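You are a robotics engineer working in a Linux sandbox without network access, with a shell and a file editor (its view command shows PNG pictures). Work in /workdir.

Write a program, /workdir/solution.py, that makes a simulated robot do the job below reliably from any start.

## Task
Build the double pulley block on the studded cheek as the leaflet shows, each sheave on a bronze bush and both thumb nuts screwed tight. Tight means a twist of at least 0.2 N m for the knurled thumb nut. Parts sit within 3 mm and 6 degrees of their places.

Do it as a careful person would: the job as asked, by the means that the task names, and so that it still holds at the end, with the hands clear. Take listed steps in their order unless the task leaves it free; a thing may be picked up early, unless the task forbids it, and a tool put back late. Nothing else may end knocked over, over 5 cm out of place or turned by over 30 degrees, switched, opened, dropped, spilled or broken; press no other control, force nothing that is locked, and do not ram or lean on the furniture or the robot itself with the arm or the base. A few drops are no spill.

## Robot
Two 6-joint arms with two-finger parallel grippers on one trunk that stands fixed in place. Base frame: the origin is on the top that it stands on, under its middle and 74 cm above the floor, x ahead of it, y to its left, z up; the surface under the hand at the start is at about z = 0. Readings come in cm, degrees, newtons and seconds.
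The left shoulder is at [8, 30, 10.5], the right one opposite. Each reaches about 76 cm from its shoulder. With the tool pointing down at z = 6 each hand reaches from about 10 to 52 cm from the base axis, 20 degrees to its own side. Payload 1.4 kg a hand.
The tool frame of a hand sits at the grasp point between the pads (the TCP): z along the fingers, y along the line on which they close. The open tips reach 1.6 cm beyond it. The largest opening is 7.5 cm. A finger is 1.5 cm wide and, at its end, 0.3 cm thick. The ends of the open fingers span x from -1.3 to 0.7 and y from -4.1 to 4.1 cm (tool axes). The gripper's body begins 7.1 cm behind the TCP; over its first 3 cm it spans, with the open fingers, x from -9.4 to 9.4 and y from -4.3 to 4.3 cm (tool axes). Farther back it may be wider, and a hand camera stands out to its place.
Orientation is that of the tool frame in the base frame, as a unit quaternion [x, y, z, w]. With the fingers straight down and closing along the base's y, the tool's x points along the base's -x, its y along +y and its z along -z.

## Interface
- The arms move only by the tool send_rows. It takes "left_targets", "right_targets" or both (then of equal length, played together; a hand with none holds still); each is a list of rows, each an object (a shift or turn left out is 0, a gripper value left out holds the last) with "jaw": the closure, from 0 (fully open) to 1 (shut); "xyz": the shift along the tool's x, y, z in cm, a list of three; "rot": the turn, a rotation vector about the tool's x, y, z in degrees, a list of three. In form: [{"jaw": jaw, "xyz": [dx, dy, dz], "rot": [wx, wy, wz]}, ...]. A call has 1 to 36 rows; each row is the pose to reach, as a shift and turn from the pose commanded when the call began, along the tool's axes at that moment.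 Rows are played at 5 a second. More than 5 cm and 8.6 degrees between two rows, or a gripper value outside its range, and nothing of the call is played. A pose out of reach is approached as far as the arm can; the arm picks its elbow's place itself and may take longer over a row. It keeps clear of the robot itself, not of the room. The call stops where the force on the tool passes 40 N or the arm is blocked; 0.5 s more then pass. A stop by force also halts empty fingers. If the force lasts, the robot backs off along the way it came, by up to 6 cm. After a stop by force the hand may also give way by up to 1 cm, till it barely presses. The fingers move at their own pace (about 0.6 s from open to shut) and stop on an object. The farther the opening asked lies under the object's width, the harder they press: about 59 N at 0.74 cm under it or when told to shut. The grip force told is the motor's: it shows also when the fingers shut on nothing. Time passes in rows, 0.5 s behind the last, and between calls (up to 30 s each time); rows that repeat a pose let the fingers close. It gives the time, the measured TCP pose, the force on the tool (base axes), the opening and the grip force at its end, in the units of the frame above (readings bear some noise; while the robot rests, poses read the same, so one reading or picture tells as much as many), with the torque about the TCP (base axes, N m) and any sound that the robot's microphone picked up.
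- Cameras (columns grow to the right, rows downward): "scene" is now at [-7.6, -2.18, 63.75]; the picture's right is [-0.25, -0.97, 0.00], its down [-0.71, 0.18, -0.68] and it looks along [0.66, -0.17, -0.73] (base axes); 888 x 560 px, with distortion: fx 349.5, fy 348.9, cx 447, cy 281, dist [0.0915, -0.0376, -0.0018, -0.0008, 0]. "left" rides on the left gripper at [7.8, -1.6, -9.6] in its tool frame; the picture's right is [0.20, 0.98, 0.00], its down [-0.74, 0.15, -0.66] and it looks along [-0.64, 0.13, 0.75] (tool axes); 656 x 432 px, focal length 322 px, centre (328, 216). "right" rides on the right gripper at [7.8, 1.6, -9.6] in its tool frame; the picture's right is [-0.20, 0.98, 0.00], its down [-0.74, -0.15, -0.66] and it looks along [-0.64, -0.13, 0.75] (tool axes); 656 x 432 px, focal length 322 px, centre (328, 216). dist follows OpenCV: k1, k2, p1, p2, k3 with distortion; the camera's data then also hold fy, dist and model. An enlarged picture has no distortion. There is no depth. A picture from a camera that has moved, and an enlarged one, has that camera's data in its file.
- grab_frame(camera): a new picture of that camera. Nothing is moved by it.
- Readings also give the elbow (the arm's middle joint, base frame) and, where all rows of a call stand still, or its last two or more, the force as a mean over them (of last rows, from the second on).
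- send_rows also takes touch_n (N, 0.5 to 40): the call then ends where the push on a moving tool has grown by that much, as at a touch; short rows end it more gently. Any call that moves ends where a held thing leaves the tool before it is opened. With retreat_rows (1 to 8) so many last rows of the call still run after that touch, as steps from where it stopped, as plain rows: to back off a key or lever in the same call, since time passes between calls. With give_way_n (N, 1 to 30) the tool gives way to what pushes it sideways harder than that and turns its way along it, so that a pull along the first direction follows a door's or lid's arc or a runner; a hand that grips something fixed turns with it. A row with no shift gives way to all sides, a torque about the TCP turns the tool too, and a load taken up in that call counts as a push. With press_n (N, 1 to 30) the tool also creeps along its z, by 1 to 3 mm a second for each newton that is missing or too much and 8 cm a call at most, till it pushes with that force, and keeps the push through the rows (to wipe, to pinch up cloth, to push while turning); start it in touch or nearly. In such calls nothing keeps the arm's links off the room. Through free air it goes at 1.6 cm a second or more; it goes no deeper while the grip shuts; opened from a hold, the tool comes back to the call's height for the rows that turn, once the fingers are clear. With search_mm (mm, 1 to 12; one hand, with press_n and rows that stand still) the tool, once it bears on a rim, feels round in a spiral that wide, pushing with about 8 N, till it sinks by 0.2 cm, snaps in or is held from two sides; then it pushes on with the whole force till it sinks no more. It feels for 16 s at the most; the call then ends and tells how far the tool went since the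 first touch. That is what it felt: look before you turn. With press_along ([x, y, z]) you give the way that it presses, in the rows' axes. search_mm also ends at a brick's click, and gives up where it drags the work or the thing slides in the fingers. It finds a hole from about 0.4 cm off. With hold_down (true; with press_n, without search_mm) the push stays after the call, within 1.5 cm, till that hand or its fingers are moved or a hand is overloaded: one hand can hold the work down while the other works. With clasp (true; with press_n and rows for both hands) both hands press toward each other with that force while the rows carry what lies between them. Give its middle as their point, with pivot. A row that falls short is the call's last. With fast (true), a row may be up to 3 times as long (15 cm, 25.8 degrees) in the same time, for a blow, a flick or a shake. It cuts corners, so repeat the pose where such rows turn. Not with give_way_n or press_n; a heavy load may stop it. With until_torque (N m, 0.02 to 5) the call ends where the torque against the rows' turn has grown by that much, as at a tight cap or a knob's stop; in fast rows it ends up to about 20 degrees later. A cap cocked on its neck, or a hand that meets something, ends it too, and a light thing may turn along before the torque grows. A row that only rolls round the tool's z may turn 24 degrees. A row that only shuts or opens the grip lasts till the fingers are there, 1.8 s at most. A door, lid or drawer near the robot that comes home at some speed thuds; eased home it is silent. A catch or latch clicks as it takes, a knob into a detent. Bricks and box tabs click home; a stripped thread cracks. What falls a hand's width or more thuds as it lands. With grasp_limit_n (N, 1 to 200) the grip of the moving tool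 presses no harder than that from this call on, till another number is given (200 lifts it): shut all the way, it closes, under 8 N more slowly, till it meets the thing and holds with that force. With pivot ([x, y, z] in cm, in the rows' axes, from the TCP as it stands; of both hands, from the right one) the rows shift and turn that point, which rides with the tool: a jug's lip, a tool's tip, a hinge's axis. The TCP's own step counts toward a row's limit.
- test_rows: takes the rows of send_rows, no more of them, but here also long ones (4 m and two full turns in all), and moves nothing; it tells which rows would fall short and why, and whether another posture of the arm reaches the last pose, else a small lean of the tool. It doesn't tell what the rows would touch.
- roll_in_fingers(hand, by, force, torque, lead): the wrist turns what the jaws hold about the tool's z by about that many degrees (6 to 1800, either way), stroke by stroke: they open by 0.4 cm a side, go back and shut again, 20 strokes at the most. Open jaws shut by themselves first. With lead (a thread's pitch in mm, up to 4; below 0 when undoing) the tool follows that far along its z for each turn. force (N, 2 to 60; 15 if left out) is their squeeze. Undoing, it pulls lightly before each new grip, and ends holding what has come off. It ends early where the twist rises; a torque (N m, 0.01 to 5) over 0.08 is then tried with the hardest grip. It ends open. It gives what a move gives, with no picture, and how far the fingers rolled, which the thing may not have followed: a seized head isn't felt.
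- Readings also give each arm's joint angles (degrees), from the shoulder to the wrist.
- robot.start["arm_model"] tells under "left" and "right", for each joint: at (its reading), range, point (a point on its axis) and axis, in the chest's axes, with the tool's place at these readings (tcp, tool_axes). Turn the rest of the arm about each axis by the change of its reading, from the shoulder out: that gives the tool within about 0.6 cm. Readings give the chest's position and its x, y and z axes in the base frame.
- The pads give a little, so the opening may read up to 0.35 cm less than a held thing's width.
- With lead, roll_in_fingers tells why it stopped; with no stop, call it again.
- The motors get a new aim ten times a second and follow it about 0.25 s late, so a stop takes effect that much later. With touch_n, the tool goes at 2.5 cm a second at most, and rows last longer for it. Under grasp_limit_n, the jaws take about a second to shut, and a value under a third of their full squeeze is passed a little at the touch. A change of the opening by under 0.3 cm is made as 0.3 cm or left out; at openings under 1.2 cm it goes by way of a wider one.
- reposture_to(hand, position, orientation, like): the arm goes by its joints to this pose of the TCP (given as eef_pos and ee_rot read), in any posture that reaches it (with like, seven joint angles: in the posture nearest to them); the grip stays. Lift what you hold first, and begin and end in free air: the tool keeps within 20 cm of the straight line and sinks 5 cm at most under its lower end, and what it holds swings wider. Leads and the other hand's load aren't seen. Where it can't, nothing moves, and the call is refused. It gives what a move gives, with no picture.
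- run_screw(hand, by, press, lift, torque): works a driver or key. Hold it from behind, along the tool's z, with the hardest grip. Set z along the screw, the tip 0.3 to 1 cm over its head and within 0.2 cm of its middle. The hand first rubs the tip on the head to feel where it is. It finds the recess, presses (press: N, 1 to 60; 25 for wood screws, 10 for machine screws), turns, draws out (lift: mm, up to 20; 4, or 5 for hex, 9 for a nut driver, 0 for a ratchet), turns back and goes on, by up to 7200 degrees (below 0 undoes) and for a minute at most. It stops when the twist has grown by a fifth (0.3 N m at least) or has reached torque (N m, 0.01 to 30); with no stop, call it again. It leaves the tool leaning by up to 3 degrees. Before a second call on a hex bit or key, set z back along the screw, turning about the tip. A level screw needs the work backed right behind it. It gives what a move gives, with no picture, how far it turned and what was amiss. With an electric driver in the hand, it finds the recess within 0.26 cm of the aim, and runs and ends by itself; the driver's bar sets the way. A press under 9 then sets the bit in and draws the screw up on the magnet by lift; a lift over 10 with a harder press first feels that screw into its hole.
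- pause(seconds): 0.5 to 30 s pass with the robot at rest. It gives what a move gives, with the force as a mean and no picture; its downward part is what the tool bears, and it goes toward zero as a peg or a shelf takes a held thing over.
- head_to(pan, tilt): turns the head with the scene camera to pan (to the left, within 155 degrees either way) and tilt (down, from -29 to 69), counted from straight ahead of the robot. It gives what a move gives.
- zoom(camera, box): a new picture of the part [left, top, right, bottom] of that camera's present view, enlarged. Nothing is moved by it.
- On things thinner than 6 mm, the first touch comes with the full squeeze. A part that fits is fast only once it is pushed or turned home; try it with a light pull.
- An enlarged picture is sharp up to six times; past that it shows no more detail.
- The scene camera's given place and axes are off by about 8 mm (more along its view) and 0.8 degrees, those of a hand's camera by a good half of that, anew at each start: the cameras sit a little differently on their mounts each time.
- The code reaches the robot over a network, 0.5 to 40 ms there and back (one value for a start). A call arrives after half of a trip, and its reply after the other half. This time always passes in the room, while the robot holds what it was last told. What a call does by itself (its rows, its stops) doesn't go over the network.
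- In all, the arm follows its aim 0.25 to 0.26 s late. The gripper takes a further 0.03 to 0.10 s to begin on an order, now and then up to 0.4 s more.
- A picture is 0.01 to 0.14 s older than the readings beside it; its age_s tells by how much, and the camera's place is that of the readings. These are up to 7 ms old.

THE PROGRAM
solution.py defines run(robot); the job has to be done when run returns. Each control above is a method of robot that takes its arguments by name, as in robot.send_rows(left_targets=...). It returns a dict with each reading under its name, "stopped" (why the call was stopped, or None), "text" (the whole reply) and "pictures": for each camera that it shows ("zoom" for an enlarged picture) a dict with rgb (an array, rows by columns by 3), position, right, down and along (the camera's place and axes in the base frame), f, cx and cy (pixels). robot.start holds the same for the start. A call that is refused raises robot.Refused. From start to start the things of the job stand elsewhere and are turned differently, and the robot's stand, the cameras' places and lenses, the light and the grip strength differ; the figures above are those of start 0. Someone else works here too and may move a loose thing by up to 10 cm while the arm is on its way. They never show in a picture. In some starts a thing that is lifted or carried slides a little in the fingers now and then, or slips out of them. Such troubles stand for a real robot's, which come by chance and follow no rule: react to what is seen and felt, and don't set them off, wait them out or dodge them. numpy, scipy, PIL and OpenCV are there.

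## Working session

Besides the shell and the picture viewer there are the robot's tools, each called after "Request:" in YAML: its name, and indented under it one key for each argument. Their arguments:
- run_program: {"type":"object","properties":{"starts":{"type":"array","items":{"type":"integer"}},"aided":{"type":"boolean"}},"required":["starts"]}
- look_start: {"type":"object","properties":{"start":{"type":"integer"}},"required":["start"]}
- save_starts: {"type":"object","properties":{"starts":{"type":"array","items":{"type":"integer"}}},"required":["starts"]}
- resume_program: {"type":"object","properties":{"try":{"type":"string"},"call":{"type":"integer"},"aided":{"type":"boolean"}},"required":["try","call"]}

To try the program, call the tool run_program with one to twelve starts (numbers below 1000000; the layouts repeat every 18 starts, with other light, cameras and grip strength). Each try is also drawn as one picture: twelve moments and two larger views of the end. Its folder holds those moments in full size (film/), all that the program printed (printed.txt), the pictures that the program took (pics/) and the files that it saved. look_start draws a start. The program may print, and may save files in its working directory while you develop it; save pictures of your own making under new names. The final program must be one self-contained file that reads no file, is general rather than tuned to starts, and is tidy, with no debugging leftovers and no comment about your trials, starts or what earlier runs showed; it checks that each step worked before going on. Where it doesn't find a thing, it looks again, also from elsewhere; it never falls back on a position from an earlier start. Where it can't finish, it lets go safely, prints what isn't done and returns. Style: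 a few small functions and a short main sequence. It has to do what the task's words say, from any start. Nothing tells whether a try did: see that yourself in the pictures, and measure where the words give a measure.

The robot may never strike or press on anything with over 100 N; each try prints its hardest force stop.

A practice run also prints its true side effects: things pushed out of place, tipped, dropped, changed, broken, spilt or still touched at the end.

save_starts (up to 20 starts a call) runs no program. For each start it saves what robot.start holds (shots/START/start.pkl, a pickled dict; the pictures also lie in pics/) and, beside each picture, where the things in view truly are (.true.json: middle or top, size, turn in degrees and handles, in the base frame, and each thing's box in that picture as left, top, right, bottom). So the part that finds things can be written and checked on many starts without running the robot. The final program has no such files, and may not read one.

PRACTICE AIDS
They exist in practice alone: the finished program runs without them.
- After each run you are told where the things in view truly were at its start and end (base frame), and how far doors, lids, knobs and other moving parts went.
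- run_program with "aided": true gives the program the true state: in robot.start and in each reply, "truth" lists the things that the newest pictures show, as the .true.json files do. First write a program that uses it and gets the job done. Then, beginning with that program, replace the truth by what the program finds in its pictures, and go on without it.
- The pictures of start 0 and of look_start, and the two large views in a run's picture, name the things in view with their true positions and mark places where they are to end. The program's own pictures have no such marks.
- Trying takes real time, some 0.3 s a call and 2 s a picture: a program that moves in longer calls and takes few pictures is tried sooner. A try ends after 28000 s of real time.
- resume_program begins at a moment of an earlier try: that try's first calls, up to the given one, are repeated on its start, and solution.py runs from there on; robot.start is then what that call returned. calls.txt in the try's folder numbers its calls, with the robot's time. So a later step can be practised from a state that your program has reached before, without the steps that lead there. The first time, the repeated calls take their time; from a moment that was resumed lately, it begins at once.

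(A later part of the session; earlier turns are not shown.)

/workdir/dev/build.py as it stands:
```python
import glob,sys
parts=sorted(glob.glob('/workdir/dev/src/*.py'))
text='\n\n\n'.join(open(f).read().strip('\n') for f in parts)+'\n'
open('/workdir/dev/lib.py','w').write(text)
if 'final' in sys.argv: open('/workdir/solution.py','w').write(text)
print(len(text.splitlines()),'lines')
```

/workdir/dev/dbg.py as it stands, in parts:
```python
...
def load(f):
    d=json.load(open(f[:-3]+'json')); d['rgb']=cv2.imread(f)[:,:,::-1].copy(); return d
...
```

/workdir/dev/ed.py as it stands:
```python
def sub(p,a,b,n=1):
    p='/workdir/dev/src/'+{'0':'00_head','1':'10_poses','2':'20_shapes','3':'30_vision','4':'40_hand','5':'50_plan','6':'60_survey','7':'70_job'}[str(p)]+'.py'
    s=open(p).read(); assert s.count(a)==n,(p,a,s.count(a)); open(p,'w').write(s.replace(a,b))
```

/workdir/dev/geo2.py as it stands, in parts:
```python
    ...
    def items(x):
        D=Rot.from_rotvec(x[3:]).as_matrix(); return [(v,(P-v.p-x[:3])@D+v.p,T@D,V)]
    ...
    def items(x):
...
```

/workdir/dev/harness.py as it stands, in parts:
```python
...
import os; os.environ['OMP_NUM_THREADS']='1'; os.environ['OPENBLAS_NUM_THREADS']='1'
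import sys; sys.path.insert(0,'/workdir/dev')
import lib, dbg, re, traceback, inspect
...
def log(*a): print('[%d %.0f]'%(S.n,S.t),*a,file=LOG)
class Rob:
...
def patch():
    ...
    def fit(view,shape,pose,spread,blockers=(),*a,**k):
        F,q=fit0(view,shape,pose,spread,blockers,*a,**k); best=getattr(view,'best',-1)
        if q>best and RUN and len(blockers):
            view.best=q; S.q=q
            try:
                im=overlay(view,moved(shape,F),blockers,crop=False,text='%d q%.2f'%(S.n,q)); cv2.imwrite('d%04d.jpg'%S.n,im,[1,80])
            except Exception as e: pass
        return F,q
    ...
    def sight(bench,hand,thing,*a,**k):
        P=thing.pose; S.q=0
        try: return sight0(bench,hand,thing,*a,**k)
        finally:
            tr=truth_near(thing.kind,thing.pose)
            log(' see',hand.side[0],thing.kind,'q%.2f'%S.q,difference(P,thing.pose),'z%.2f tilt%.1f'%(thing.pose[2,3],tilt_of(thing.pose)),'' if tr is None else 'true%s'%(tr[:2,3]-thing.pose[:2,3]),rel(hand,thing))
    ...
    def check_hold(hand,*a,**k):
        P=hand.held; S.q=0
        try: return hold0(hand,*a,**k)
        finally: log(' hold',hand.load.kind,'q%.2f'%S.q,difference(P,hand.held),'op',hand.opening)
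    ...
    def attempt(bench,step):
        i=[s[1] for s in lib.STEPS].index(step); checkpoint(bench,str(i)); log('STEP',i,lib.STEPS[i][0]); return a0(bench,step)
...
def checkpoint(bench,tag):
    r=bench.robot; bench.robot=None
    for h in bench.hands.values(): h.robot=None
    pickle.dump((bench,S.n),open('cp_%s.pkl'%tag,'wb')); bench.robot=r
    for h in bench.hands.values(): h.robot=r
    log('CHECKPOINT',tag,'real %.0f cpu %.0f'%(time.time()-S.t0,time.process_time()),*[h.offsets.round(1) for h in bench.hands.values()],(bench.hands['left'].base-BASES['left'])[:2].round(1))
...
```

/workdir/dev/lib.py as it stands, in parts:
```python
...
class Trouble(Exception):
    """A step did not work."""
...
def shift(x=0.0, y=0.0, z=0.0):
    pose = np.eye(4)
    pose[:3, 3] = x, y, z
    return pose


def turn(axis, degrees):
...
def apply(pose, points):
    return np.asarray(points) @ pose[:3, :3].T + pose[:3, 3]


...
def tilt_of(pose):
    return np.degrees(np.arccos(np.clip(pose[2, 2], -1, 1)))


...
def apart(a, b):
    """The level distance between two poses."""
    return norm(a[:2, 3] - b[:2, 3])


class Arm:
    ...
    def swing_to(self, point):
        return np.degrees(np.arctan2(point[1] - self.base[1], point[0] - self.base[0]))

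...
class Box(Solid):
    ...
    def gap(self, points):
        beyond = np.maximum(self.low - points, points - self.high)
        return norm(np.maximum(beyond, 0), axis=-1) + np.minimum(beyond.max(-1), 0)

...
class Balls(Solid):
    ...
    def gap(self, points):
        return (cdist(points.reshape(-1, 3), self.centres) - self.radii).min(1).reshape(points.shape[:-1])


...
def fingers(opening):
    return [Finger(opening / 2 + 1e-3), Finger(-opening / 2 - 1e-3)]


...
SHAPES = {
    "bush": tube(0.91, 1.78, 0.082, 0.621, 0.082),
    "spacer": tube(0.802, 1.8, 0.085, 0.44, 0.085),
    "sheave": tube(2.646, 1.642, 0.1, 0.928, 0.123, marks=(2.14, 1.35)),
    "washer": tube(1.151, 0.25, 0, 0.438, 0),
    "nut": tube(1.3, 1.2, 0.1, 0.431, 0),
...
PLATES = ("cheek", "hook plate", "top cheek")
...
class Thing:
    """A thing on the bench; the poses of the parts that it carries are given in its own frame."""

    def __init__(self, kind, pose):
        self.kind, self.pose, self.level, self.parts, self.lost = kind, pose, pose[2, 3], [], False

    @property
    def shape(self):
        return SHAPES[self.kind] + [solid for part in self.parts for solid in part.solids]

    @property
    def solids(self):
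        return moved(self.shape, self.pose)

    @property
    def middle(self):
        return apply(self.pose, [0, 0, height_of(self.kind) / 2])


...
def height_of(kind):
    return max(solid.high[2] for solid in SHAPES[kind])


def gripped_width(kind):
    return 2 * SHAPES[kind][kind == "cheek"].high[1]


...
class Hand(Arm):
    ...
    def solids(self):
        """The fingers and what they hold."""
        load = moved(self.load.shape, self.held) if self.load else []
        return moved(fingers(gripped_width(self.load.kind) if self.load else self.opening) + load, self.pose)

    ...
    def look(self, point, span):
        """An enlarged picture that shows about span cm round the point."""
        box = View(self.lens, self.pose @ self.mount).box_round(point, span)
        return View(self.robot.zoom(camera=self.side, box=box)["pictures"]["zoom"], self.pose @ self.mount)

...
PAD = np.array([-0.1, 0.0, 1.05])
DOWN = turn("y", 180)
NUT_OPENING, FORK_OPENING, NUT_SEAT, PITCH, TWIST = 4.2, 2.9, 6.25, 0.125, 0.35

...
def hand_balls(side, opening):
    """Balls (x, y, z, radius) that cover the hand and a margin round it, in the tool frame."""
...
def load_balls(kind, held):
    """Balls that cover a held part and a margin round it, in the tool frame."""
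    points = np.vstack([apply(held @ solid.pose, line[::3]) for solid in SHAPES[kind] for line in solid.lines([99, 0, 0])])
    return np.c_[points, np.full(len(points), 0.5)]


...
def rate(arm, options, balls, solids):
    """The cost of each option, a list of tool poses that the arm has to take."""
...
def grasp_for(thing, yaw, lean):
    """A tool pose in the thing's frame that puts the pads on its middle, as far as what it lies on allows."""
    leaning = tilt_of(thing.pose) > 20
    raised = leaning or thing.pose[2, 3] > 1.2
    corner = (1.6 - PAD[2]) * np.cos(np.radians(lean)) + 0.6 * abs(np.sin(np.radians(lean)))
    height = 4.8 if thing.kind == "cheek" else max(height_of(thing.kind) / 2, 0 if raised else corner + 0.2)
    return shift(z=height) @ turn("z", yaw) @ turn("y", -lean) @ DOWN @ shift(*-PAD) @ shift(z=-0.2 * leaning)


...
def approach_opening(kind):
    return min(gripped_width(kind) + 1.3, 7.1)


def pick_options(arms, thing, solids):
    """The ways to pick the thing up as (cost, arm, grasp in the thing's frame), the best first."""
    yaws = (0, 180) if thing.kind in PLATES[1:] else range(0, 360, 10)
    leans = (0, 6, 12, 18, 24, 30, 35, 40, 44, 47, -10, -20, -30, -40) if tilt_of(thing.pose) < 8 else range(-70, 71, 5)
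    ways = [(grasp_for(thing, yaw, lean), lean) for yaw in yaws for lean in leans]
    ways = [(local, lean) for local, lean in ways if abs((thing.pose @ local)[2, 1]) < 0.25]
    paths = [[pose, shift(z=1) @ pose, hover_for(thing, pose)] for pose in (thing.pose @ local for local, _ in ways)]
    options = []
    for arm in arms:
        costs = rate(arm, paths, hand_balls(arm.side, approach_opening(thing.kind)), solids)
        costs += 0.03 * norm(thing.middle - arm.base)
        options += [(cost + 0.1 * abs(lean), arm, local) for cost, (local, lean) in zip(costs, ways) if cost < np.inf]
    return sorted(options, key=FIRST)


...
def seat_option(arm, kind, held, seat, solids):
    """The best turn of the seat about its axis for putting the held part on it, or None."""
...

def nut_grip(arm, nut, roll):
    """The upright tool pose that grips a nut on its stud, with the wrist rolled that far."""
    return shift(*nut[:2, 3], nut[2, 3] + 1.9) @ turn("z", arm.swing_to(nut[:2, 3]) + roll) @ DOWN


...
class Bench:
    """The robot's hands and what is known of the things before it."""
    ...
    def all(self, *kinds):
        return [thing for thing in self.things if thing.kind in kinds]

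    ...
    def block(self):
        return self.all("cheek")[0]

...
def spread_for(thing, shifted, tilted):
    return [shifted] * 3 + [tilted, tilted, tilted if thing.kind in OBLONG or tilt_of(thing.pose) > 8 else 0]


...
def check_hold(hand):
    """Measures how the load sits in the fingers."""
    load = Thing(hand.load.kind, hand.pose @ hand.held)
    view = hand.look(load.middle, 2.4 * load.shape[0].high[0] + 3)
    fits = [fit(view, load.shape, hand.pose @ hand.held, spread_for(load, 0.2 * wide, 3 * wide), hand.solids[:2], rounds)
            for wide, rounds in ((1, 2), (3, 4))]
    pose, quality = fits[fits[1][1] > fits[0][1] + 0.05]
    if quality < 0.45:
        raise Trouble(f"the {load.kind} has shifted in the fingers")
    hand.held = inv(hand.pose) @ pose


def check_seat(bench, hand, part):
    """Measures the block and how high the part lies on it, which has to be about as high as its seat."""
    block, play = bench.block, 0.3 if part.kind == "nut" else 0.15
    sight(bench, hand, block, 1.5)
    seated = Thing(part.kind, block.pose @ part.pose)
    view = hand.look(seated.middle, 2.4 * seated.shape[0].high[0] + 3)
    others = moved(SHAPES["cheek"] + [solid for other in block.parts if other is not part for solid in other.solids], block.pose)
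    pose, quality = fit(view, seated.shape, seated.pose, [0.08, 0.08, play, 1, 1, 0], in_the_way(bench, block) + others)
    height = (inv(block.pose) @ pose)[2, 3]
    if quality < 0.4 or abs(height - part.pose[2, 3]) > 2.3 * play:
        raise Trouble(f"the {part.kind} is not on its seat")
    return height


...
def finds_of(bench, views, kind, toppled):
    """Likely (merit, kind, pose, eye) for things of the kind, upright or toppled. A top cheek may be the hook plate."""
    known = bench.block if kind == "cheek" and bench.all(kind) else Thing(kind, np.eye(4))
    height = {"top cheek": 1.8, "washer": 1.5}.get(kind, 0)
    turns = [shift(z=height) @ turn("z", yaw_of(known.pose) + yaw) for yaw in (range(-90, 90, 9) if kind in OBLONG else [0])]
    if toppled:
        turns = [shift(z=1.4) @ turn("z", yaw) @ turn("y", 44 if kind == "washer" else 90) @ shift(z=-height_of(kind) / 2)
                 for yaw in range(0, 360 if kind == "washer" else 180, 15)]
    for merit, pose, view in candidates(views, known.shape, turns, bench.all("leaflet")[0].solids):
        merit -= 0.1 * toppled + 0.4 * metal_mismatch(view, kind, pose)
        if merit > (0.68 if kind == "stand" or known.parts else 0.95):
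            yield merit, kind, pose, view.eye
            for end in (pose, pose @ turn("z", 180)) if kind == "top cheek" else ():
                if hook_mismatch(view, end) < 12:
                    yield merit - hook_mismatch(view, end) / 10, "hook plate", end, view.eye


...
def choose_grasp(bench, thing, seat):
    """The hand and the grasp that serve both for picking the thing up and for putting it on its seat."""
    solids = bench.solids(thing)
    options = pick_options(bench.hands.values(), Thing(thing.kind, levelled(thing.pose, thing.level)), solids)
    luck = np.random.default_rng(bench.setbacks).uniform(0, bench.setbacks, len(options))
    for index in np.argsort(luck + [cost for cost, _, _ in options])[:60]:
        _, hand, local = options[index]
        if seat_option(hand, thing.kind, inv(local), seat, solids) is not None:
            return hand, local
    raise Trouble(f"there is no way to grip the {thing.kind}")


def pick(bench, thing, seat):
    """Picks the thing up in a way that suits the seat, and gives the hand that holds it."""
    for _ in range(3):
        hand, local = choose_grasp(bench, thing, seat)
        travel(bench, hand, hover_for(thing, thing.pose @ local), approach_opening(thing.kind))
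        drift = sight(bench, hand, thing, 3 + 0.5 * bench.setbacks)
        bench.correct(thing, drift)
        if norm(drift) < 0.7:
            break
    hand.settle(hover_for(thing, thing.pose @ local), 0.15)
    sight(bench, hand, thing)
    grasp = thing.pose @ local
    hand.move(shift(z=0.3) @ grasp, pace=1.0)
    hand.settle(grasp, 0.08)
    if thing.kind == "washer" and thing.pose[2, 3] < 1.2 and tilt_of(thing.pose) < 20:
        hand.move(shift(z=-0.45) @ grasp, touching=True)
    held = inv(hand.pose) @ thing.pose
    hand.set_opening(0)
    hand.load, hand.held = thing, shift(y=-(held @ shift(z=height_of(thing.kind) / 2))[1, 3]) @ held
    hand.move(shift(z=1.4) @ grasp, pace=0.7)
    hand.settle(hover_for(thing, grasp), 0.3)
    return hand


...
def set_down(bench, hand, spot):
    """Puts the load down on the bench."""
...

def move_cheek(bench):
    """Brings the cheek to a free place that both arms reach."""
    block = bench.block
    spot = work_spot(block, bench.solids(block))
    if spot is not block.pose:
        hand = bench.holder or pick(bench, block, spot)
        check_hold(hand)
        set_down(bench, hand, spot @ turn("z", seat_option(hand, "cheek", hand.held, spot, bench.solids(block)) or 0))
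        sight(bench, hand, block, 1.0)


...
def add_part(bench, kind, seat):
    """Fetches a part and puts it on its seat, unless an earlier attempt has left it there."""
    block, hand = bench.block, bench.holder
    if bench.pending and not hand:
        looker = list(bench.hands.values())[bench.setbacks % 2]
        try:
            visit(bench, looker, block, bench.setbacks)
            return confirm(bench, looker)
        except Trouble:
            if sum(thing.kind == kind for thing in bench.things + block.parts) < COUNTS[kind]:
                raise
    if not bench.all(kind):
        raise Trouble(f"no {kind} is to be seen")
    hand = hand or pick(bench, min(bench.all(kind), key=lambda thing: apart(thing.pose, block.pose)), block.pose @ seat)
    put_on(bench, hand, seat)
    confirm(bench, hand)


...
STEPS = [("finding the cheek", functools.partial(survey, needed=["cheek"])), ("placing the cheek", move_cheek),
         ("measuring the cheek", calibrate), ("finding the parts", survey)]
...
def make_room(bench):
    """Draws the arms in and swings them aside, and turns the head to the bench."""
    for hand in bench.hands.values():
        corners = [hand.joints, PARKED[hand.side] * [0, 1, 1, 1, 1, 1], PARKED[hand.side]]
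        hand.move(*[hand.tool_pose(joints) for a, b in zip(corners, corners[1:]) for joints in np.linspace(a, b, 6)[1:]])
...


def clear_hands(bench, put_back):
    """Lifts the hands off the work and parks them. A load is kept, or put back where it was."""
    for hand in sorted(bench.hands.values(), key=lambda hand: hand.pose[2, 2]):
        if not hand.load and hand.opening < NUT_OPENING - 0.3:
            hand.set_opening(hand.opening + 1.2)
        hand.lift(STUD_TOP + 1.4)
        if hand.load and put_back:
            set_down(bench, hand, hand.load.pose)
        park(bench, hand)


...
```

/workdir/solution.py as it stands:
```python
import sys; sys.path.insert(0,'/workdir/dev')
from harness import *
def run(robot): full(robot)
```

View /tmp/m.png

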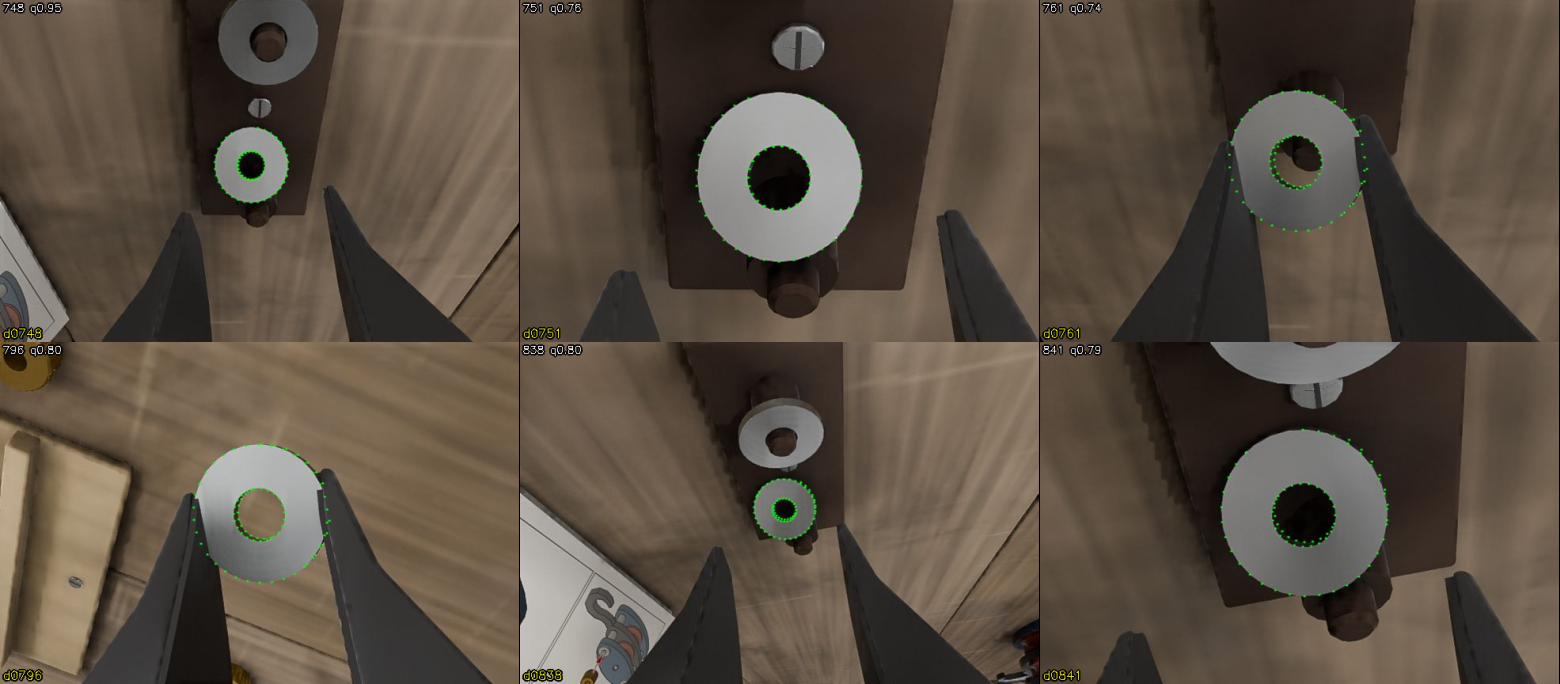

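```bash
cd /workdir; cp -r dev/src dev/src_ctx4; export PYTHONPATH=dev:$PYTHONPATH OMP_NUM_THREADS=1
cat dev/ed.py; cat > /tmp/e1.py <<'EOF'
from ed import sub
# planning: leaning things
sub(5, '''    leans = (0, 6, 12, 18, 24, 30, 35, 40, 44, 47, -10, -20, -30, -40) if tilt_of(thing.pose) < 8 else range(-70, 71, 5)
    ways = [(grasp_for(thing, yaw, lean), lean) for yaw in yaws for lean in leans]
    ways = [(local, lean) for local, lean in ways if abs((thing.pose @ local)[2, 1]) < 0.25]
''','''    leans = {lean: 0.1 * abs(lean) for lean in (0, 6, 12, 18, 24, 30, 35, 40, 44, 47, -10, -20, -30, -40)}
    if thing.toppled:
        leans = {lean: 0.1 * abs(abs(lean + CAMERA_SLANT) - 55) for lean in range(-75, 71, 5)}
    ways = [(grasp_for(thing, yaw, lean), cost) for yaw in yaws for lean, cost in leans.items()]
    ways = [(local, cost) for local, cost in ways if abs((thing.pose @ local)[2, 1]) < 0.25]
''')
sub(5, '''        options += [(cost + 0.1 * abs(lean), arm, local) for cost, (local, lean) in zip(costs, ways) if cost < np.inf]''',
'''        options += [(cost + extra, arm, local) for cost, (local, extra) in zip(costs, ways) if cost < np.inf]''')
sub(5, '''    """The ways to pick the thing up as (cost, arm, grasp in the thing's frame), the best first."""''',
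'''    """The ways to pick the thing up as (cost, arm, grasp in the thing's frame), the best first.

    A toppled thing is best seen aslant on the way down, which shows its tilt.
    """''')
sub(5, '''DOWN = turn("y", 180)
''','''DOWN, CAMERA_SLANT = turn("y", 180), 25
''')
sub(5, '''    leaning = tilt_of(thing.pose) > 20
    raised = leaning or thing.pose[2, 3] > 1.2
''','''    raised = thing.toppled or thing.pose[2, 3] > 1.2
''')
sub(5, '''shift(z=-0.2 * leaning)''','''shift(z=-0.2 * thing.toppled)''')
sub(5, '''def nut_grip(arm, nut, roll):''','''def free_spot(arm, kind, held, solids):
    """A pose for a held part on a free piece of the bench, as upright as the fingers allow."""
    rim = np.vstack([load_balls(kind, held)[:, :3], [[-0.6, 0, 1.6], [0.6, 0, 1.6]]])
    tools = [shift(x, y) @ turn("z", arm.swing_to([x, y])) @ turn("y", -lean) @ DOWN
             for x in range(22, 43, 4) for y in range(-32, 33, 4) for lean in range(-35, 46, 10)]
    tools = [shift(z=-apply(tool, rim)[:, 2].min()) @ tool for tool in tools]
    costs = rate(arm, [[shift(z=0.6) @ tool] for tool in tools], hand_balls(arm.side, approach_opening(kind)), solids)
    costs += [0.1 * tilt_of(tool @ held) + 0.03 * abs(tool[1, 3]) for tool in tools]
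    for solid in solids:
        room = solid.gap(apply(inv(solid.pose), [(tool @ held)[:3, 3] for tool in tools])) - SHAPES[kind][0].radius
        costs += 0.5 * np.maximum(7 - room, 0) ** 2
    return tools[costs.argmin()] @ held


def nut_grip(arm, nut, roll):''')
sub(2, '''    @property
    def middle(self):''','''    @property
    def toppled(self):
        return tilt_of(self.pose) > 20

    @property
    def middle(self):''')
# hold check in the tool frame
sub(6, '''    load = Thing(hand.load.kind, hand.pose @ hand.held)
    view = hand.look(load.middle, 2.4 * load.shape[0].high[0] + 3)
    fits = [fit(view, load.shape, hand.pose @ hand.held, spread_for(load, 0.2 * wide, 3 * wide), hand.solids[:2], rounds)
            for wide, rounds in ((1, 2), (3, 4))]
    pose, quality = fits[fits[1][1] > fits[0][1] + 0.05]
    if quality < 0.45:
        raise Trouble(f"the {load.kind} has shifted in the fingers")
    hand.held = inv(hand.pose) @ pose
''','''    load = Thing(hand.load.kind, hand.held)
    view = hand.look(apply(hand.pose, load.middle), 2.4 * load.shape[0].high[0] + 3)
    view.pose, centred = hand.mount, shift(y=-load.middle[1]) @ hand.held
    fits = [fit(view, load.shape, centred, [0.2 * wide, 0.1, 0.2 * wide, 3, 3 * wide, 3], fingers(gripped_width(load.kind)), rounds)
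            for wide, rounds in ((1, 2), (3, 4))]
    pose, quality = fits[fits[1][1] > fits[0][1] + 0.05]
    if quality < 0.45:
        raise Trouble(f"the {load.kind} has shifted in the fingers")
    hand.held = pose
''')
sub(6, '''    if quality < 0.4 or abs(height''','''    if quality < (0.48 if part.kind == "nut" else 0.56) or abs(height''')
sub(6, '''        turns = [shift(z=1.4) @ turn("z", yaw) @ turn("y", 44 if kind == "washer" else 90) @ shift(z=-height_of(kind) / 2)
                 for yaw in range(0, 360 if kind == "washer" else 180, 15)]
''','''        tilts = [90] + [44, -44] * (kind == "washer")
        turns = [shift(z=1.4) @ turn("z", yaw) @ turn("y", tilt) @ shift(z=-height_of(kind) / 2)
                 for yaw in range(0, 180, 15) for tilt in tilts]
''')
sub(6, '''or thing.pose[2, 3] > 1.2
        if (propped''','''or thing.pose[2, 3] > 1.1
        if (propped''')
# job
sub(7, '''        if seat_option(hand, thing.kind, inv(local), seat, solids) is not None:''',
'''        if thing.toppled or seat_option(hand, thing.kind, inv(local), seat, solids) is not None:''')
sub(7, '''thing.pose[2, 3] < 1.2 and tilt_of(thing.pose) < 20:''','''thing.pose[2, 3] < 1.2 and not thing.toppled:''')
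sub(7, '''def move_cheek(bench):''','''def put_away(bench, hand):
    """Puts a plate back where it was, and any other load upright on a free piece of the bench."""
    thing = hand.load
    if thing.kind in PLATES:
        return set_down(bench, hand, thing.pose)
    set_down(bench, hand, free_spot(hand, thing.kind, hand.held, bench.solids(thing)))
    thing.pose, thing.level = shift(*thing.middle[:2]), 0.0


def move_cheek(bench):''')
sub(7, '''    hand = hand or pick(bench, min(bench.all(kind), key=lambda thing: apart(thing.pose, block.pose)), block.pose @ seat)
''','''    thing = hand.load if hand else min(bench.all(kind), key=lambda thing: apart(thing.pose, block.pose))
    hand = hand or pick(bench, thing, block.pose @ seat)
    if thing.toppled:
        put_away(bench, hand)
        hand = pick(bench, thing, block.pose @ seat)
''')
sub(7, '''            set_down(bench, hand, hand.load.pose)
''','''            put_away(bench, hand)
''')
sub(7, '''A load is kept, or put back where it was.''','''A load is kept or put back on the bench.''')
EOF
python3 /tmp/e1.py && python3 dev/build.py && cat > dev/sol_w.py <<'EOF'
import sys; sys.path.insert(0,'/workdir/dev')
from harness import *
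def run(robot):
    patch(); robot=Rob(robot); B=lib.Bench(robot); lib.make_room(B)
    for name,step in lib.STEPS[:4]: lib.attempt(B,step)
    checkpoint(B,'4')
    try:
        w=[t for t in B.all('washer') if t.toppled][0]
        seat=B.block.pose@shift(4.7,0,6)
        h=lib.pick(B,w,seat); lib.check_hold(h); lib.put_away(B,h); log('laid',w.pose[:3,3])
        h=lib.pick(B,w,seat); lib.check_hold(h); lib.put_away(B,h); log('laid',w.pose[:3,3]); lib.sight(B,h,w,2); print('ok')
    except Exception: log(traceback.format_exc()); print('failed',traceback.format_exc()[-200:])
EOF
cp dev/sol_w.py solution.py; cat dev/t25.py
```

```text
def sub(p,a,b,n=1):
    p='/workdir/dev/src/'+{'0':'00_head','1':'10_poses','2':'20_shapes','3':'30_vision','4':'40_hand','5':'50_plan','6':'60_survey','7':'70_job'}[str(p)]+'.py'
    s=open(p).read(); assert s.count(a)==n,(p,a,s.count(a)); open(p,'w').write(s.replace(a,b))
1482 lines
# offline planning over layouts
from dbg import *
import lib
class FH(Arm):
    def __init__(s,side,off):
        super().__init__(side); s.offsets=np.array([0,0,0,off,0,0.]); s.load=None; s.opening=7.5; s.joints=PARKED[side].copy()
    pose=property(lambda s:s.tool_pose(s.joints))
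    balls=Hand.balls
    def move(s,*t,opening=None,**k):
        s.joints=s.joints_for(t[-1]); s.opening=opening or s.opening; return {'stopped':None}
    def settle(s,t,*a): s.move(t)
off=float(sys.argv[1])
for s in map(int,sys.argv[2:] or range(18)):
    B=Bench.__new__(Bench); B.things=fake_things(s); B.hands={k:FH(k,off) for k in BASES}; B.setbacks=0; out=[]; t0=time.time()
    blk=B.block; spot=work_spot(blk,B.solids(blk)); out.append('(%.0f,%.0f,%.0f)'%(*spot[:2,3],yaw_of(spot)))
    def carry(th,seat):
        h,local=choose_grasp(B,th,seat); travel(B,h,hover_for(th,th.pose@local),approach_opening(th.kind)); q=h.joints_for(th.pose@local)
        h.load,h.held,h.opening=th,inv(local),gripped_width(th.kind)
        yaw=seat_option(h,th.kind,h.held,seat,B.solids(th)); low=seat@turn('z',yaw)@inv(h.held)
        over=shift(z=3)@low if th.kind=='cheek' else viewing_pose(h.side,th.kind,shift(z=8.205-seat[2,3])@low)
        try: travel(B,h,over)
        finally: h.load=None
        h.move(shift(z=max(9.1-apply(low,[0,0,1.6])[2],0))@low); h.joints=np.clip(h.joints,*h.stops())
        lean=180-tilt_of(local); out.append('%s%s'%(th.kind[:2],h.side[0].upper())+('/%.0f'%lean if lean>1 else '')+('(e%.0f)'%q[2] if q[2]<33 else '')); return yaw
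    try:
        if spot is not blk.pose: carry(blk,spot); blk.pose=spot
        for h in B.hands.values():
            for n in range(5):
                try: visit(B,h,blk,n)
                except Trouble as e: out.append('V%s%d!'%(h.side[0],n))
    except Trouble as e: out.append('CHEEK! %s'%e)
    for k,x,z in STEPS:
        th=min(B.all(k),key=lambda t:apart(t.pose,blk.pose)); seat=shift(x*STUD_X,0,z); yaw=0
        try: yaw=carry(th,blk.pose@seat)
        except Trouble as e: out.append('%s! %s'%(k.upper(),e)); [setattr(h,'joints',PARKED[h.side].copy()) for h in B.hands.values()]
        B.things.remove(th); blk.parts.append(Thing(k,seat@turn('z',yaw)))
    for i in (0,1):
        nut,other=sorted(blk.parts[-2:],key=lambda n:n.pose[0,3]*blk.parts[4].pose[0,0],reverse=bool(i))
        try:
            h,rolls,hl,F=screwing_plan(B.hands.values(),blk.pose@shift(nut.pose[0,3],0,NUT_SEAT),blk.pose@other.pose,B.solids())
            out.append('T%s%d/%.0f'%(h.side[0],rolls[0]-rolls[-1],180-tilt_of(F)))
            travel(B,hl,shift(z=3)@F,NUT_OPENING); hl.move(F,opening=FORK_OPENING); drive(B,h,shift(z=2.5)@nut_grip(h,blk.pose@nut.pose,rolls[0]),NUT_OPENING)
            park(B,h); hl.move(shift(z=3)@F); park(B,hl)
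        except Trouble as e: out.append('TIGHT! %s'%e)
        nut.pose[2,3]=NUT_SEAT
    print(s,*out,'%.0fs'%(time.time()-t0),flush=True)
```

Request:
run_program:
  starts: [61,62,68,79,80,86]
  aided: true

```text
start 61: the program ran to its end; ended at 222 s after 165 calls; force stops 0; side effects: none; picture: runs/030_start61/film.png
truly, at the start (base frame, cm): studded cheek middle [44.6, -39.0, 3.9], turned -63.0 degrees; hook plate middle [56.2, -32.8, 2.2], turned -45.0 degrees; top cheek middle [60.8, -24.5, 2.2], turned -45.0 degrees; bronze bush middle [60.9, -15.3, 0.9], turned -79.0 degrees; rope sheave middle [37.1, -9.4, 0.8], turned -88.0 degrees; steel spacer middle [38.0, 9.0, 0.9], turned 34.0 degrees; steel spacer middle [27.3, -10.2, 0.9], turned 90.0 degrees; bronze bush middle [35.0, -16.3, 0.9], turned -28.0 degrees; rope sheave middle [26.1, -1.2, 0.8], turned -29.0 degrees; steel spacer middle [17.1, 15.0, 0.9], turned -155.0 degrees; steel spacer middle [21.7, 15.5, 0.9], turned -42.0 degrees; thick washer middle [44.9, -0.4, 2.3], turned -45.0 degrees; thick washer middle [48.5, -3.3, 1.6], turned -39.0 degrees; knurled thumb nut middle [23.3, -21.3, 0.6], turned 93.0 degrees; knurled thumb nut middle [44.4, -14.3, 0.6], turned -137.0 degrees; pulley leaflet middle [56.7, 15.0, 13.3], turned -44.0 degrees
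truly, at the end (base frame, cm): studded cheek middle [18.4, 1.2, 3.9], turned 89.0 degrees; hook plate middle [56.2, -32.8, 2.2], turned -45.0 degrees; top cheek middle [60.8, -24.5, 2.2], turned -45.0 degrees; bronze bush middle [60.9, -15.3, 0.9], turned -79.0 degrees; steel spacer middle [38.0, 9.0, 0.9], turned 34.0 degrees; rope sheave middle [26.1, -1.2, 0.8], turned -29.0 degrees; steel spacer middle [17.1, 15.0, 0.9], turned -155.0 degrees; steel spacer middle [21.7, 15.5, 0.9], turned -42.0 degrees; thick washer middle [44.9, -0.4, 2.3], turned -45.0 degrees; thick washer middle [30.2, 11.7, 0.1], turned 115.0 degrees; pulley leaflet middle [56.7, 15.0, 13.3], turned -44.0 degrees
ok

start 62: the program ran to its end; ended at 246 s after 185 calls; force stops 0; side effects: none; picture: runs/030_start62/film.png
truly, at the start (base frame, cm): studded cheek middle [41.9, -24.2, 3.9], turned 59.0 degrees; hook plate middle [59.7, -36.4, 2.2], turned -45.0 degrees; top cheek middle [64.0, -28.9, 2.2], turned -44.0 degrees; bronze bush middle [34.7, -15.6, 0.9], turned 104.0 degrees; rope sheave middle [14.8, 1.3, 0.8], turned -123.0 degrees; steel spacer middle [39.2, -8.7, 0.9], turned 91.0 degrees; steel spacer middle [38.0, -1.1, 0.9], turned 113.0 degrees; bronze bush middle [50.6, -17.3, 0.9], turned 172.0 degrees; rope sheave middle [23.2, 15.6, 0.8], turned -80.0 degrees; steel spacer middle [41.2, -12.6, 0.9], turned 138.0 degrees; steel spacer middle [14.1, 21.7, 0.9], turned -10.0 degrees; thick washer middle [49.7, -4.6, 1.6], turned -50.0 degrees; thick washer middle [52.7, -8.1, 2.3], turned -45.0 degrees; knurled thumb nut middle [31.5, -9.7, 0.6], turned 156.0 degrees; knurled thumb nut middle [52.1, -44.7, 0.6], turned 136.0 degrees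; pulley leaflet middle [64.3, 6.0, 13.3], turned -46.0 degrees
truly, at the end (base frame, cm): studded cheek middle [23.4, -1.7, 3.9], turned 73.0 degrees; hook plate middle [59.7, -36.4, 2.2], turned -45.0 degrees; top cheek middle [64.0, -28.9, 2.2], turned -44.0 degrees; rope sheave middle [14.8, 1.3, 0.8], turned -123.0 degrees; steel spacer middle [39.2, -8.7, 0.9], turned 91.0 degrees; steel spacer middle [38.0, -1.1, 0.9], turned 113.0 degrees; rope sheave middle [23.2, 15.6, 0.8], turned -80.0 degrees; steel spacer middle [14.1, 21.7, 0.9], turned -10.0 degrees; thick washer middle [33.6, 8.0, 0.1], turned 32.0 degrees; knurled thumb nut middle [52.1, -44.7, 0.6], turned 136.0 degrees; pulley leaflet middle [64.3, 6.0, 13.3], turned -46.0 degrees
ok

start 68: the program ran to its end; ended at 435 s after 379 calls; force stops 0; side effects: none; picture: runs/030_start68/film.png
truly, at the start (base frame, cm): studded cheek middle [3.3, -51.5, 3.9], turned 156.0 degrees; hook plate middle [27.6, -62.9, 2.2], turned -93.0 degrees; top cheek middle [35.7, -60.3, 2.2], turned -90.0 degrees; bronze bush middle [39.9, -19.8, 0.9], turned 167.0 degrees; rope sheave middle [13.8, -39.7, 0.8], turned -28.0 degrees; steel spacer middle [21.0, -19.6, 0.9], turned -21.0 degrees; steel spacer middle [15.8, -17.8, 0.9], turned 103.0 degrees; bronze bush middle [14.1, -13.4, 0.9], turned 77.0 degrees; rope sheave middle [54.3, -11.6, 0.8], turned 11.0 degrees; steel spacer middle [42.6, 3.1, 0.9], turned 176.0 degrees; steel spacer middle [33.6, -9.9, 0.9], turned 131.0 degrees; thick washer middle [41.7, -33.4, 1.6], turned -107.0 degrees; thick washer middle [41.5, -38.0, 2.3], turned -90.0 degrees; knurled thumb nut middle [20.0, -57.8, 0.6], turned 180.0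 degrees; knurled thumb nut middle [34.4, -45.7, 0.6], turned 44.0 degrees; pulley leaflet middle [60.7, -42.5, 13.3], turned -89.0 degrees
truly, at the end (base frame, cm): studded cheek middle [18.6, -1.2, 3.9], turned -86.0 degrees; hook plate middle [27.6, -62.9, 2.2], turned -93.0 degrees; top cheek middle [35.7, -60.3, 2.2], turned -90.0 degrees; bronze bush middle [39.9, -19.8, 0.9], turned 167.0 degrees; rope sheave middle [13.8, -39.7, 0.8], turned -28.0 degrees; steel spacer middle [21.0, -19.6, 0.9], turned -21.0 degrees; steel spacer middle [15.8, -17.8, 0.9], turned 103.0 degrees; bronze bush middle [14.1, -13.4, 0.9], turned 77.0 degrees; rope sheave middle [54.3, -11.6, 0.8], turned 11.0 degrees; steel spacer middle [42.6, 3.1, 0.9], turned 176.0 degrees; steel spacer middle [33.6, -9.9, 0.9], turned 131.0 degrees; thick washer middle [33.6, -0.1, 0.1], turned 27.0 degrees; thick washer middle [41.5, -38.0, 2.3], turned -90.0 degrees; knurled thumb nut middle [20.0, -57.8, 0.6], turned 180.0 degrees; knurled thumb nut middle [34.4, -45.7, 0.6], turned 44.0 degrees
ok

start 79: the program ran to its end; ended at 220 s after 159 calls; force stops 0; side effects: none; picture: runs/030_start79/film.png
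truly, at the start (base frame, cm): studded cheek middle [44.6, -39.0, 3.9], turned -63.0 degrees; hook plate middle [56.2, -32.8, 2.2], turned -45.0 degrees; top cheek middle [60.8, -24.5, 2.2], turned -45.0 degrees; bronze bush middle [60.9, -15.3, 0.9], turned -79.0 degrees; rope sheave middle [37.1, -9.4, 0.8], turned -88.0 degrees; steel spacer middle [38.0, 9.0, 0.9], turned 34.0 degrees; steel spacer middle [27.3, -10.2, 0.9], turned 90.0 degrees; bronze bush middle [35.0, -16.3, 0.9], turned -28.0 degrees; rope sheave middle [26.1, -1.2, 0.8], turned -29.0 degrees; steel spacer middle [17.1, 15.0, 0.9], turned -155.0 degrees; steel spacer middle [21.7, 15.5, 0.9], turned -42.0 degrees; thick washer middle [44.9, -0.4, 2.3], turned -45.0 degrees; thick washer middle [48.5, -3.3, 1.6], turned -39.0 degrees; knurled thumb nut middle [23.3, -21.3, 0.6], turned 93.0 degrees; knurled thumb nut middle [44.4, -14.3, 0.6], turned -137.0 degrees; pulley leaflet middle [56.7, 15.0, 13.3], turned -44.0 degrees
truly, at the end (base frame, cm): studded cheek middle [16.9, 4.0, 3.9], turned -76.0 degrees; hook plate middle [56.2, -32.8, 2.2], turned -45.0 degrees; top cheek middle [60.8, -24.5, 2.2], turned -45.0 degrees; bronze bush middle [60.9, -15.3, 0.9], turned -79.0 degrees; steel spacer middle [38.0, 9.0, 0.9], turned 34.0 degrees; rope sheave middle [26.1, -1.2, 0.8], turned -29.0 degrees; steel spacer middle [17.1, 15.0, 0.9], turned -155.0 degrees; steel spacer middle [21.7, 15.5, 0.9], turned -42.0 degrees; thick washer middle [30.2, 11.8, 0.1], turned 118.0 degrees; pulley leaflet middle [56.7, 15.0, 13.3], turned -44.0 degrees
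ok

start 80: the program ran to its end; ended at 183 s after 113 calls; force stops 0; side effects: none; picture: runs/030_start80/film.png
truly, at the start (base frame, cm): studded cheek middle [41.9, -24.2, 3.9], turned 59.0 degrees; hook plate middle [59.7, -36.4, 2.2], turned -45.0 degrees; top cheek middle [64.0, -28.9, 2.2], turned -44.0 degrees; bronze bush middle [34.7, -15.6, 0.9], turned 104.0 degrees; rope sheave middle [14.8, 1.3, 0.8], turned -123.0 degrees; steel spacer middle [39.2, -8.7, 0.9], turned 91.0 degrees; steel spacer middle [38.0, -1.1, 0.9], turned 113.0 degrees; bronze bush middle [50.6, -17.3, 0.9], turned 172.0 degrees; rope sheave middle [23.2, 15.6, 0.8], turned -80.0 degrees; steel spacer middle [41.2, -12.6, 0.9], turned 138.0 degrees; steel spacer middle [14.1, 21.7, 0.9], turned -10.0 degrees; thick washer middle [52.7, -8.1, 2.3], turned -45.0 degrees; knurled thumb nut middle [31.5, -9.7, 0.6], turned 156.0 degrees; knurled thumb nut middle [52.1, -44.7, 0.6], turned 136.0 degrees; pulley leaflet middle [64.3, 6.0, 13.3], turned -46.0 degrees
truly, at the end (base frame, cm): studded cheek middle [25.1, -0.1, 3.9], turned 90.0 degrees; hook plate middle [59.7, -36.4, 2.2], turned -45.0 degrees; top cheek middle [64.0, -28.9, 2.2], turned -44.0 degrees; bronze bush middle [34.7, -15.6, 0.9], turned 104.0 degrees; rope sheave middle [14.8, 1.3, 0.8], turned -123.0 degrees; steel spacer middle [39.2, -8.7, 0.9], turned 91.0 degrees; steel spacer middle [38.0, -1.1, 0.9], turned 113.0 degrees; bronze bush middle [50.6, -17.3, 0.9], turned 172.0 degrees; rope sheave middle [23.2, 15.6, 0.8], turned -80.0 degrees; steel spacer middle [41.2, -12.6, 0.9], turned 138.0 degrees; steel spacer middle [14.1, 21.7, 0.9], turned -10.0 degrees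; thick washer middle [50.6, -4.3, 0.9], turned -43.0 degrees; thick washer middle [52.7, -8.1, 2.3], turned -45.0 degrees; knurled thumb nut middle [31.5, -9.7, 0.6], turned 156.0 degrees; knurled thumb nut middle [52.1, -44.7, 0.6], turned 136.0 degrees; pulley leaflet middle [64.3, 6.0, 13.3], turned -46.0 degrees
failed ses,**k)
                ~~^^^^^^^^^^^^^^^^^
  File "/workdir/dev/lib.py", line 560, in move
    raise Trouble(f"the {thing.kind} is not in the fingers")
lib.Trouble: the washer is not in the fingers

start 86: the program ran to its end; ended at 458 s after 414 calls; force stops 0; side effects: none; picture: runs/030_start86/film.png
truly, at the start (base frame, cm): studded cheek middle [3.3, -51.5, 3.9], turned 156.0 degrees; hook plate middle [27.6, -62.9, 2.2], turned -93.0 degrees; top cheek middle [35.7, -60.3, 2.2], turned -90.0 degrees; bronze bush middle [39.9, -19.8, 0.9], turned 167.0 degrees; steel spacer middle [21.0, -19.6, 0.9], turned -21.0 degrees; steel spacer middle [15.8, -17.8, 0.9], turned 103.0 degrees; bronze bush middle [14.1, -13.4, 0.9], turned 77.0 degrees; rope sheave middle [54.3, -11.6, 0.8], turned 11.0 degrees; steel spacer middle [42.6, 3.1, 0.9], turned 176.0 degrees; steel spacer middle [33.6, -9.9, 0.9], turned 131.0 degrees; thick washer middle [41.7, -33.4, 1.6], turned -107.0 degrees; thick washer middle [41.5, -38.0, 2.3], turned -90.0 degrees; knurled thumb nut middle [20.0, -57.8, 0.6], turned 180.0 degrees; knurled thumb nut middle [34.4, -45.7, 0.6], turned 44.0 degrees; pulley leaflet middle [60.7, -42.5, 13.3], turned -89.0 degrees
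truly, at the end (base frame, cm): studded cheek middle [18.5, -0.9, 3.9], turned -90.0 degrees; hook plate middle [27.6, -62.9, 2.2], turned -93.0 degrees; top cheek middle [35.7, -60.3, 2.2], turned -90.0 degrees; bronze bush middle [39.9, -19.8, 0.9], turned 167.0 degrees; rope sheave middle [13.8, -39.7, 0.8], turned -28.0 degrees; steel spacer middle [21.0, -19.6, 0.9], turned -21.0 degrees; steel spacer middle [15.8, -17.8, 0.9], turned 103.0 degrees; bronze bush middle [14.1, -13.4, 0.9], turned 77.0 degrees; rope sheave middle [54.3, -11.6, 0.8], turned 11.0 degrees; steel spacer middle [42.6, 3.1, 0.9], turned 176.0 degrees; steel spacer middle [33.6, -9.9, 0.9], turned 131.0 degrees; thick washer middle [41.7, -33.4, 1.6], turned -107.0 degrees; thick washer middle [41.5, -38.0, 2.3], turned -90.0 degrees; knurled thumb nut middle [20.0, -57.8, 0.6], turned 180.0 degrees; knurled thumb nut middle [34.4, -45.7, 0.6], turned 44.0 degrees
failed ,G
        ~~^^^^^^^^^^^^^^^^^^
  File "/workdir/dev/lib.py", line 1220, in choose_grasp
    raise Trouble(f"there is no way to grip the {thing.kind}")
lib.Trouble: there is no way to grip the washer
```

```bash
cd /workdir; for s in 61 62 68 79 80 86; do echo == $s; grep -E "SETBACK|STOPPED" runs/030_start$s/log.txt | cut -c1-150; awk '/CHECKPOINT 4/{f=1} f' runs/030_start$s/log.txt | grep -E "^\[" | grep -v " mv " | sed 's/  */ /g' | cut -c1-130 | head -12; done; grep SORT runs/030_start86/log.txt | tail -3 | cut -c1-420
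```

```text
== 61
[118 139] CHECKPOINT 4 real 376 cpu 93 [-0. 0.5 0.3 -0.5 2.6 0.3] [-0. -0.5 1.3 1.5 -0.3 -1.4] [-0.6 -0.3]
[118 139] grasp washer right [48.96 -3.36 1.59] tilt44 lean75
[120 166] see r washer q0.82 [-0.79 0.29 -0.16 -0.61 0.89 -1.01] z1.43 tilt43.8 true[ 0.33 -0.23] 
[120 166] grasp washer right [48.17 -3.07 1.43] tilt44 lean75
[122 170] see r washer q0.84 [ 0. 0.06 0.06 0.23 0.11 -0.02] z1.50 tilt43.6 true[ 0.33 -0.29] 
[123 170] see r washer q0.85 [ 0.01 0. -0.03 0.19 0.16 -0.07] z1.46 tilt43.3 true[ 0.32 -0.29] 
[135 179] hold washer q0.74 [ 0.07 0. 0.1 -0.32 0.24 -1.16] op 2.02
[136 186] SHORT right hand out of reach, approached as far as the arm can: row 22 (row 22: joint 4 at its end (1 is at the shoulde
[141 193] laid [ 21.29 -31.98 0. ]
[141 193] grasp washer right [ 21.29 -31.98 0. ] tilt0 lean0
[143 197] see r washer q0.78 [ 0.68 -0.01 -0.2 -0.42 0.86 0.11] z-0.20 tilt1.0 true[ 0.43 -0.11] 
[146 199] see r washer q0.81 [ 0.14 0.01 0.04 -0.06 -0.29 0.19] z-0.16 tilt0.7 true[ 0.29 -0.12] 
== 62
[132 178] CHECKPOINT 4 real 441 cpu 104 [-0. -0.4 0.3 -2.3 2.8 3.7] [-0. -0.4 0.8 0.3 -1.7 -2.5] [-0.6 -0.2]
[132 178] grasp washer right [49.41 -4.34 1.59] tilt44 lean55
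[134 188] see r washer q0.66 [ 1.09 0.37 0.03 1.37 3.78 -0.12] z1.62 tilt47.7 true[-0.8 -0.64] 
[134 188] grasp washer right [50.5 -3.96 1.62] tilt48 lean65
[136 190] see r washer q0.61 [ 0.28 -0.78 0.04 -2.07 -5.87 0.12] z1.66 tilt41.4 true[-1.09 0.14] 
[136 190] grasp washer right [50.79 -4.74 1.66] tilt41 lean60
[138 192] see r washer q0.60 [-0.34 0.07 0.02 0.61 0.62 -0.34] z1.68 tilt42.2 true[-0.75 0.07] 
[142 195] see r washer q0.57 [-0.05 0.08 0.06 0.33 0.11 -0.25] z1.73 tilt42.4 true[-0.7 -0.01] 
[153 204] hold washer q0.58 [ 0.07 -0.02 -0.01 -2.34 -4.57 4.07] op 2.02
[154 211] SHORT right hand out of reach, approached as far as the arm can: row 29 (row 29: the arm would meet the robot's body; sh
[155 212] SHORT right hand out of reach, approached as far as the arm can: row 1 (row 1: the arm would meet the robot's body; shor
[156 212] SHORT right hand out of reach, approached as far as the arm can: row 1 (row 1: the arm would meet the robot's body; shor
== 68
[341 352] CHECKPOINT 4 real 938 cpu 248 [-0. 0.3 0.7 0.9 3.4 -0.1] [-0.1 -0.3 0.7 -2. -2.2 3.9] [ 0.6 -0.7]
[341 352] grasp washer right [ 42.81 -33.31 1.59] tilt44 lean30
[344 378] see r washer q0.90 [-1.37 -0.07 -0.29 0.18 2.61 2.41] z1.30 tilt44.2 true[ 0.26 -0.01] 
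[344 378] grasp washer right [ 41.44 -33.39 1.3 ] tilt44 lean40
[346 380] see r washer q0.89 [-0.02 -0.13 -0.08 -0.12 0.11 0.13] z1.23 tilt44.1 true[0.28 0.12] 
[347 380] see r washer q0.89 [ 0. 0.02 0.04 0.16 -0.02 -0.06] z1.26 tilt44.3 true[0.28 0.1 ] 
[353 386] hold washer q0.77 [-0.03 -0. -0.15 3.45 -1.9 -2.94] op 2.01
[358 398] laid [34.7 0.7 0. ]
[358 398] grasp washer left [34.7 0.7 0. ] tilt0 lean0
[362 419] see l washer q0.81 [ 0.07 0.21 -0.07 -0.04 0.1 0.05] z-0.07 tilt0.1 true[-0.47 -0.11] 
[364 420] see l washer q0.83 [ 0.04 0.07 0. 0.12 -0.28 -0.04] z-0.07 tilt0.2 true[-0.51 -0.18] 
[372 427] hold washer q0.83 [ 0.01 -0.01 0.05 -0.29 0.56 -0.01] op 2.11
== 79
[113 136] CHECKPOINT 4 real 401 cpu 88 [-0. 0.5 0.2 -0.6 2.6 0.6] [ 0. 0.1 0.8 1.5 -0.6 -1.7] [-0.6 -0.2]
[113 136] grasp washer right [48.27 -2.67 1.59] tilt43 lean75
[115 167] see r washer q0.81 [ 0.05 -0.54 -0.39 -1.71 0.58 -1.16] z1.20 tilt44.7 true[ 0.18 -0.09] 
[119 170] see r washer q0.85 [-0.02 -0.05 -0.16 0.78 0.49 -0.17] z1.05 tilt43.8 true[ 0.2 -0.04] 
[129 178] hold washer q0.75 [ 0.39 0.01 0.25 -0.93 3.51 -3.5 ] op 2.0
[134 190] laid [ 20.83 -31.89 0. ]
[134 190] grasp washer right [ 20.83 -31.89 0. ] tilt0 lean0
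[136 195] see r washer q0.73 [ 0.65 -0.15 -0.15 -0.49 0.97 0. ] z-0.15 tilt1.1 true[0.33 0.04] 
[139 197] see r washer q0.84 [ 0.09 0.06 0. -0.26 -0.16 0.11] z-0.15 tilt1.1 true[ 0.23 -0.02] 
[147 203] hold washer q0.83 [-0.06 -0.01 0.05 0.02 -0.27 -0.01] op 2.13
[158 220] laid [30.21 12.35 0. ]
[159 220] see r washer q0.78 [-0.04 0.1 -0.03 0.63 -0.06 0.05] z-0.03 tilt0.6 true[ 0.03 -0.65] 
== 80
[98 163] CHECKPOINT 4 real 381 cpu 84 [-0. -0.3 0.2 -2.3 2.7 3.9] [ 0. -0.4 0.8 0.6 -1.5 -2.2] [-0.6 -0.2]
[98 163] grasp washer right [49.2 -4.3 1.59] tilt43 lean55
[100 172] see r washer q0.78 [ 0.98 -0.42 0.1 0.89 0.23 -0.72] z1.69 tilt43.8 true[-0.48 0.12] 
[100 172] grasp washer right [50.18 -4.72 1.69] tilt44 lean60
[102 174] see r washer q0.67 [ 0.52 0.43 -0.01 -0.79 -1.39 0.27] z1.68 tilt42.2 true[-1.01 -0.31] 
[105 176] see r washer q0.56 [-0.38 -0.03 -0.06 0.88 2.18 -0.11] z1.63 tilt44.6 true[-0.63 -0.29] 
[113 183] Traceback (most recent call last):
== 86
[414 445] CHECKPOINT 4 real 1167 cpu 327 [-0. 0.2 0.7 0.7 3.5 0.2] [-0.1 -0.7 1.2 -2.1 -2.4 3.3] [ 0.6 -0.8]
[414 445] Traceback (most recent call last):
[218 274]  SORT le(49,-44,0.0)0 ch(19,-1,-0.1)0 st(40,-36,0.0)0 to(34,-62,1.8)126 sh(53,-13,0.0)136 nu(18,-59,0.0)133 wa(41,-35,1.6 T45)132 bu(13,-14,0.0)126 bu(39,-21,0.0)124 wa(40,-39,2.2)122 sp(33,-11,0.0)122 sp(20,-21,0.0)118 sp(15,-19,0.0)113 nu(33,-47,0.0)0 sp(42,2,0.0)0
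[264 320]  SORT le(49,-44,0.0)0 ch(19,-1,-0.1)0 st(40,-36,0.0)0 ho(27,-60,1.8)100 ra(27,-60,0.0)0 to(34,-62,1.8)126 sh(53,-13,0.0)136 nu(18,-59,0.0)133 wa(41,-35,1.6 T45)132 bu(13,-14,0.0)126 bu(39,-21,0.0)124 wa(40,-39,2.2)122 sp(33,-11,0.0)122 sp(20,-21,0.0)118 sp(15,-19,0.0)113 nu(33,-47,0.0)0 sp(42,2,0.0)0
[414 445]  SORT le(49,-44,0.0)0 ch(19,-1,-0.1)0 st(40,-36,0.0)0 ho(27,-60,1.8)100 ra(27,-60,0.0)0 to(34,-62,1.8)126 sh(53,-13,0.0)136 nu(18,-59,0.0)133 wa(41,-35,1.6 T45)132 bu(13,-14,0.0)126 bu(39,-21,0.0)124 wa(40,-39,2.2)122 sp(33,-11,0.0)122 sp(20,-21,0.0)118 sp(15,-19,0.0)113 sh(13,-39,0.0)104 nu(33,-47,0.0)0 sp(42,2,0.0)0
```

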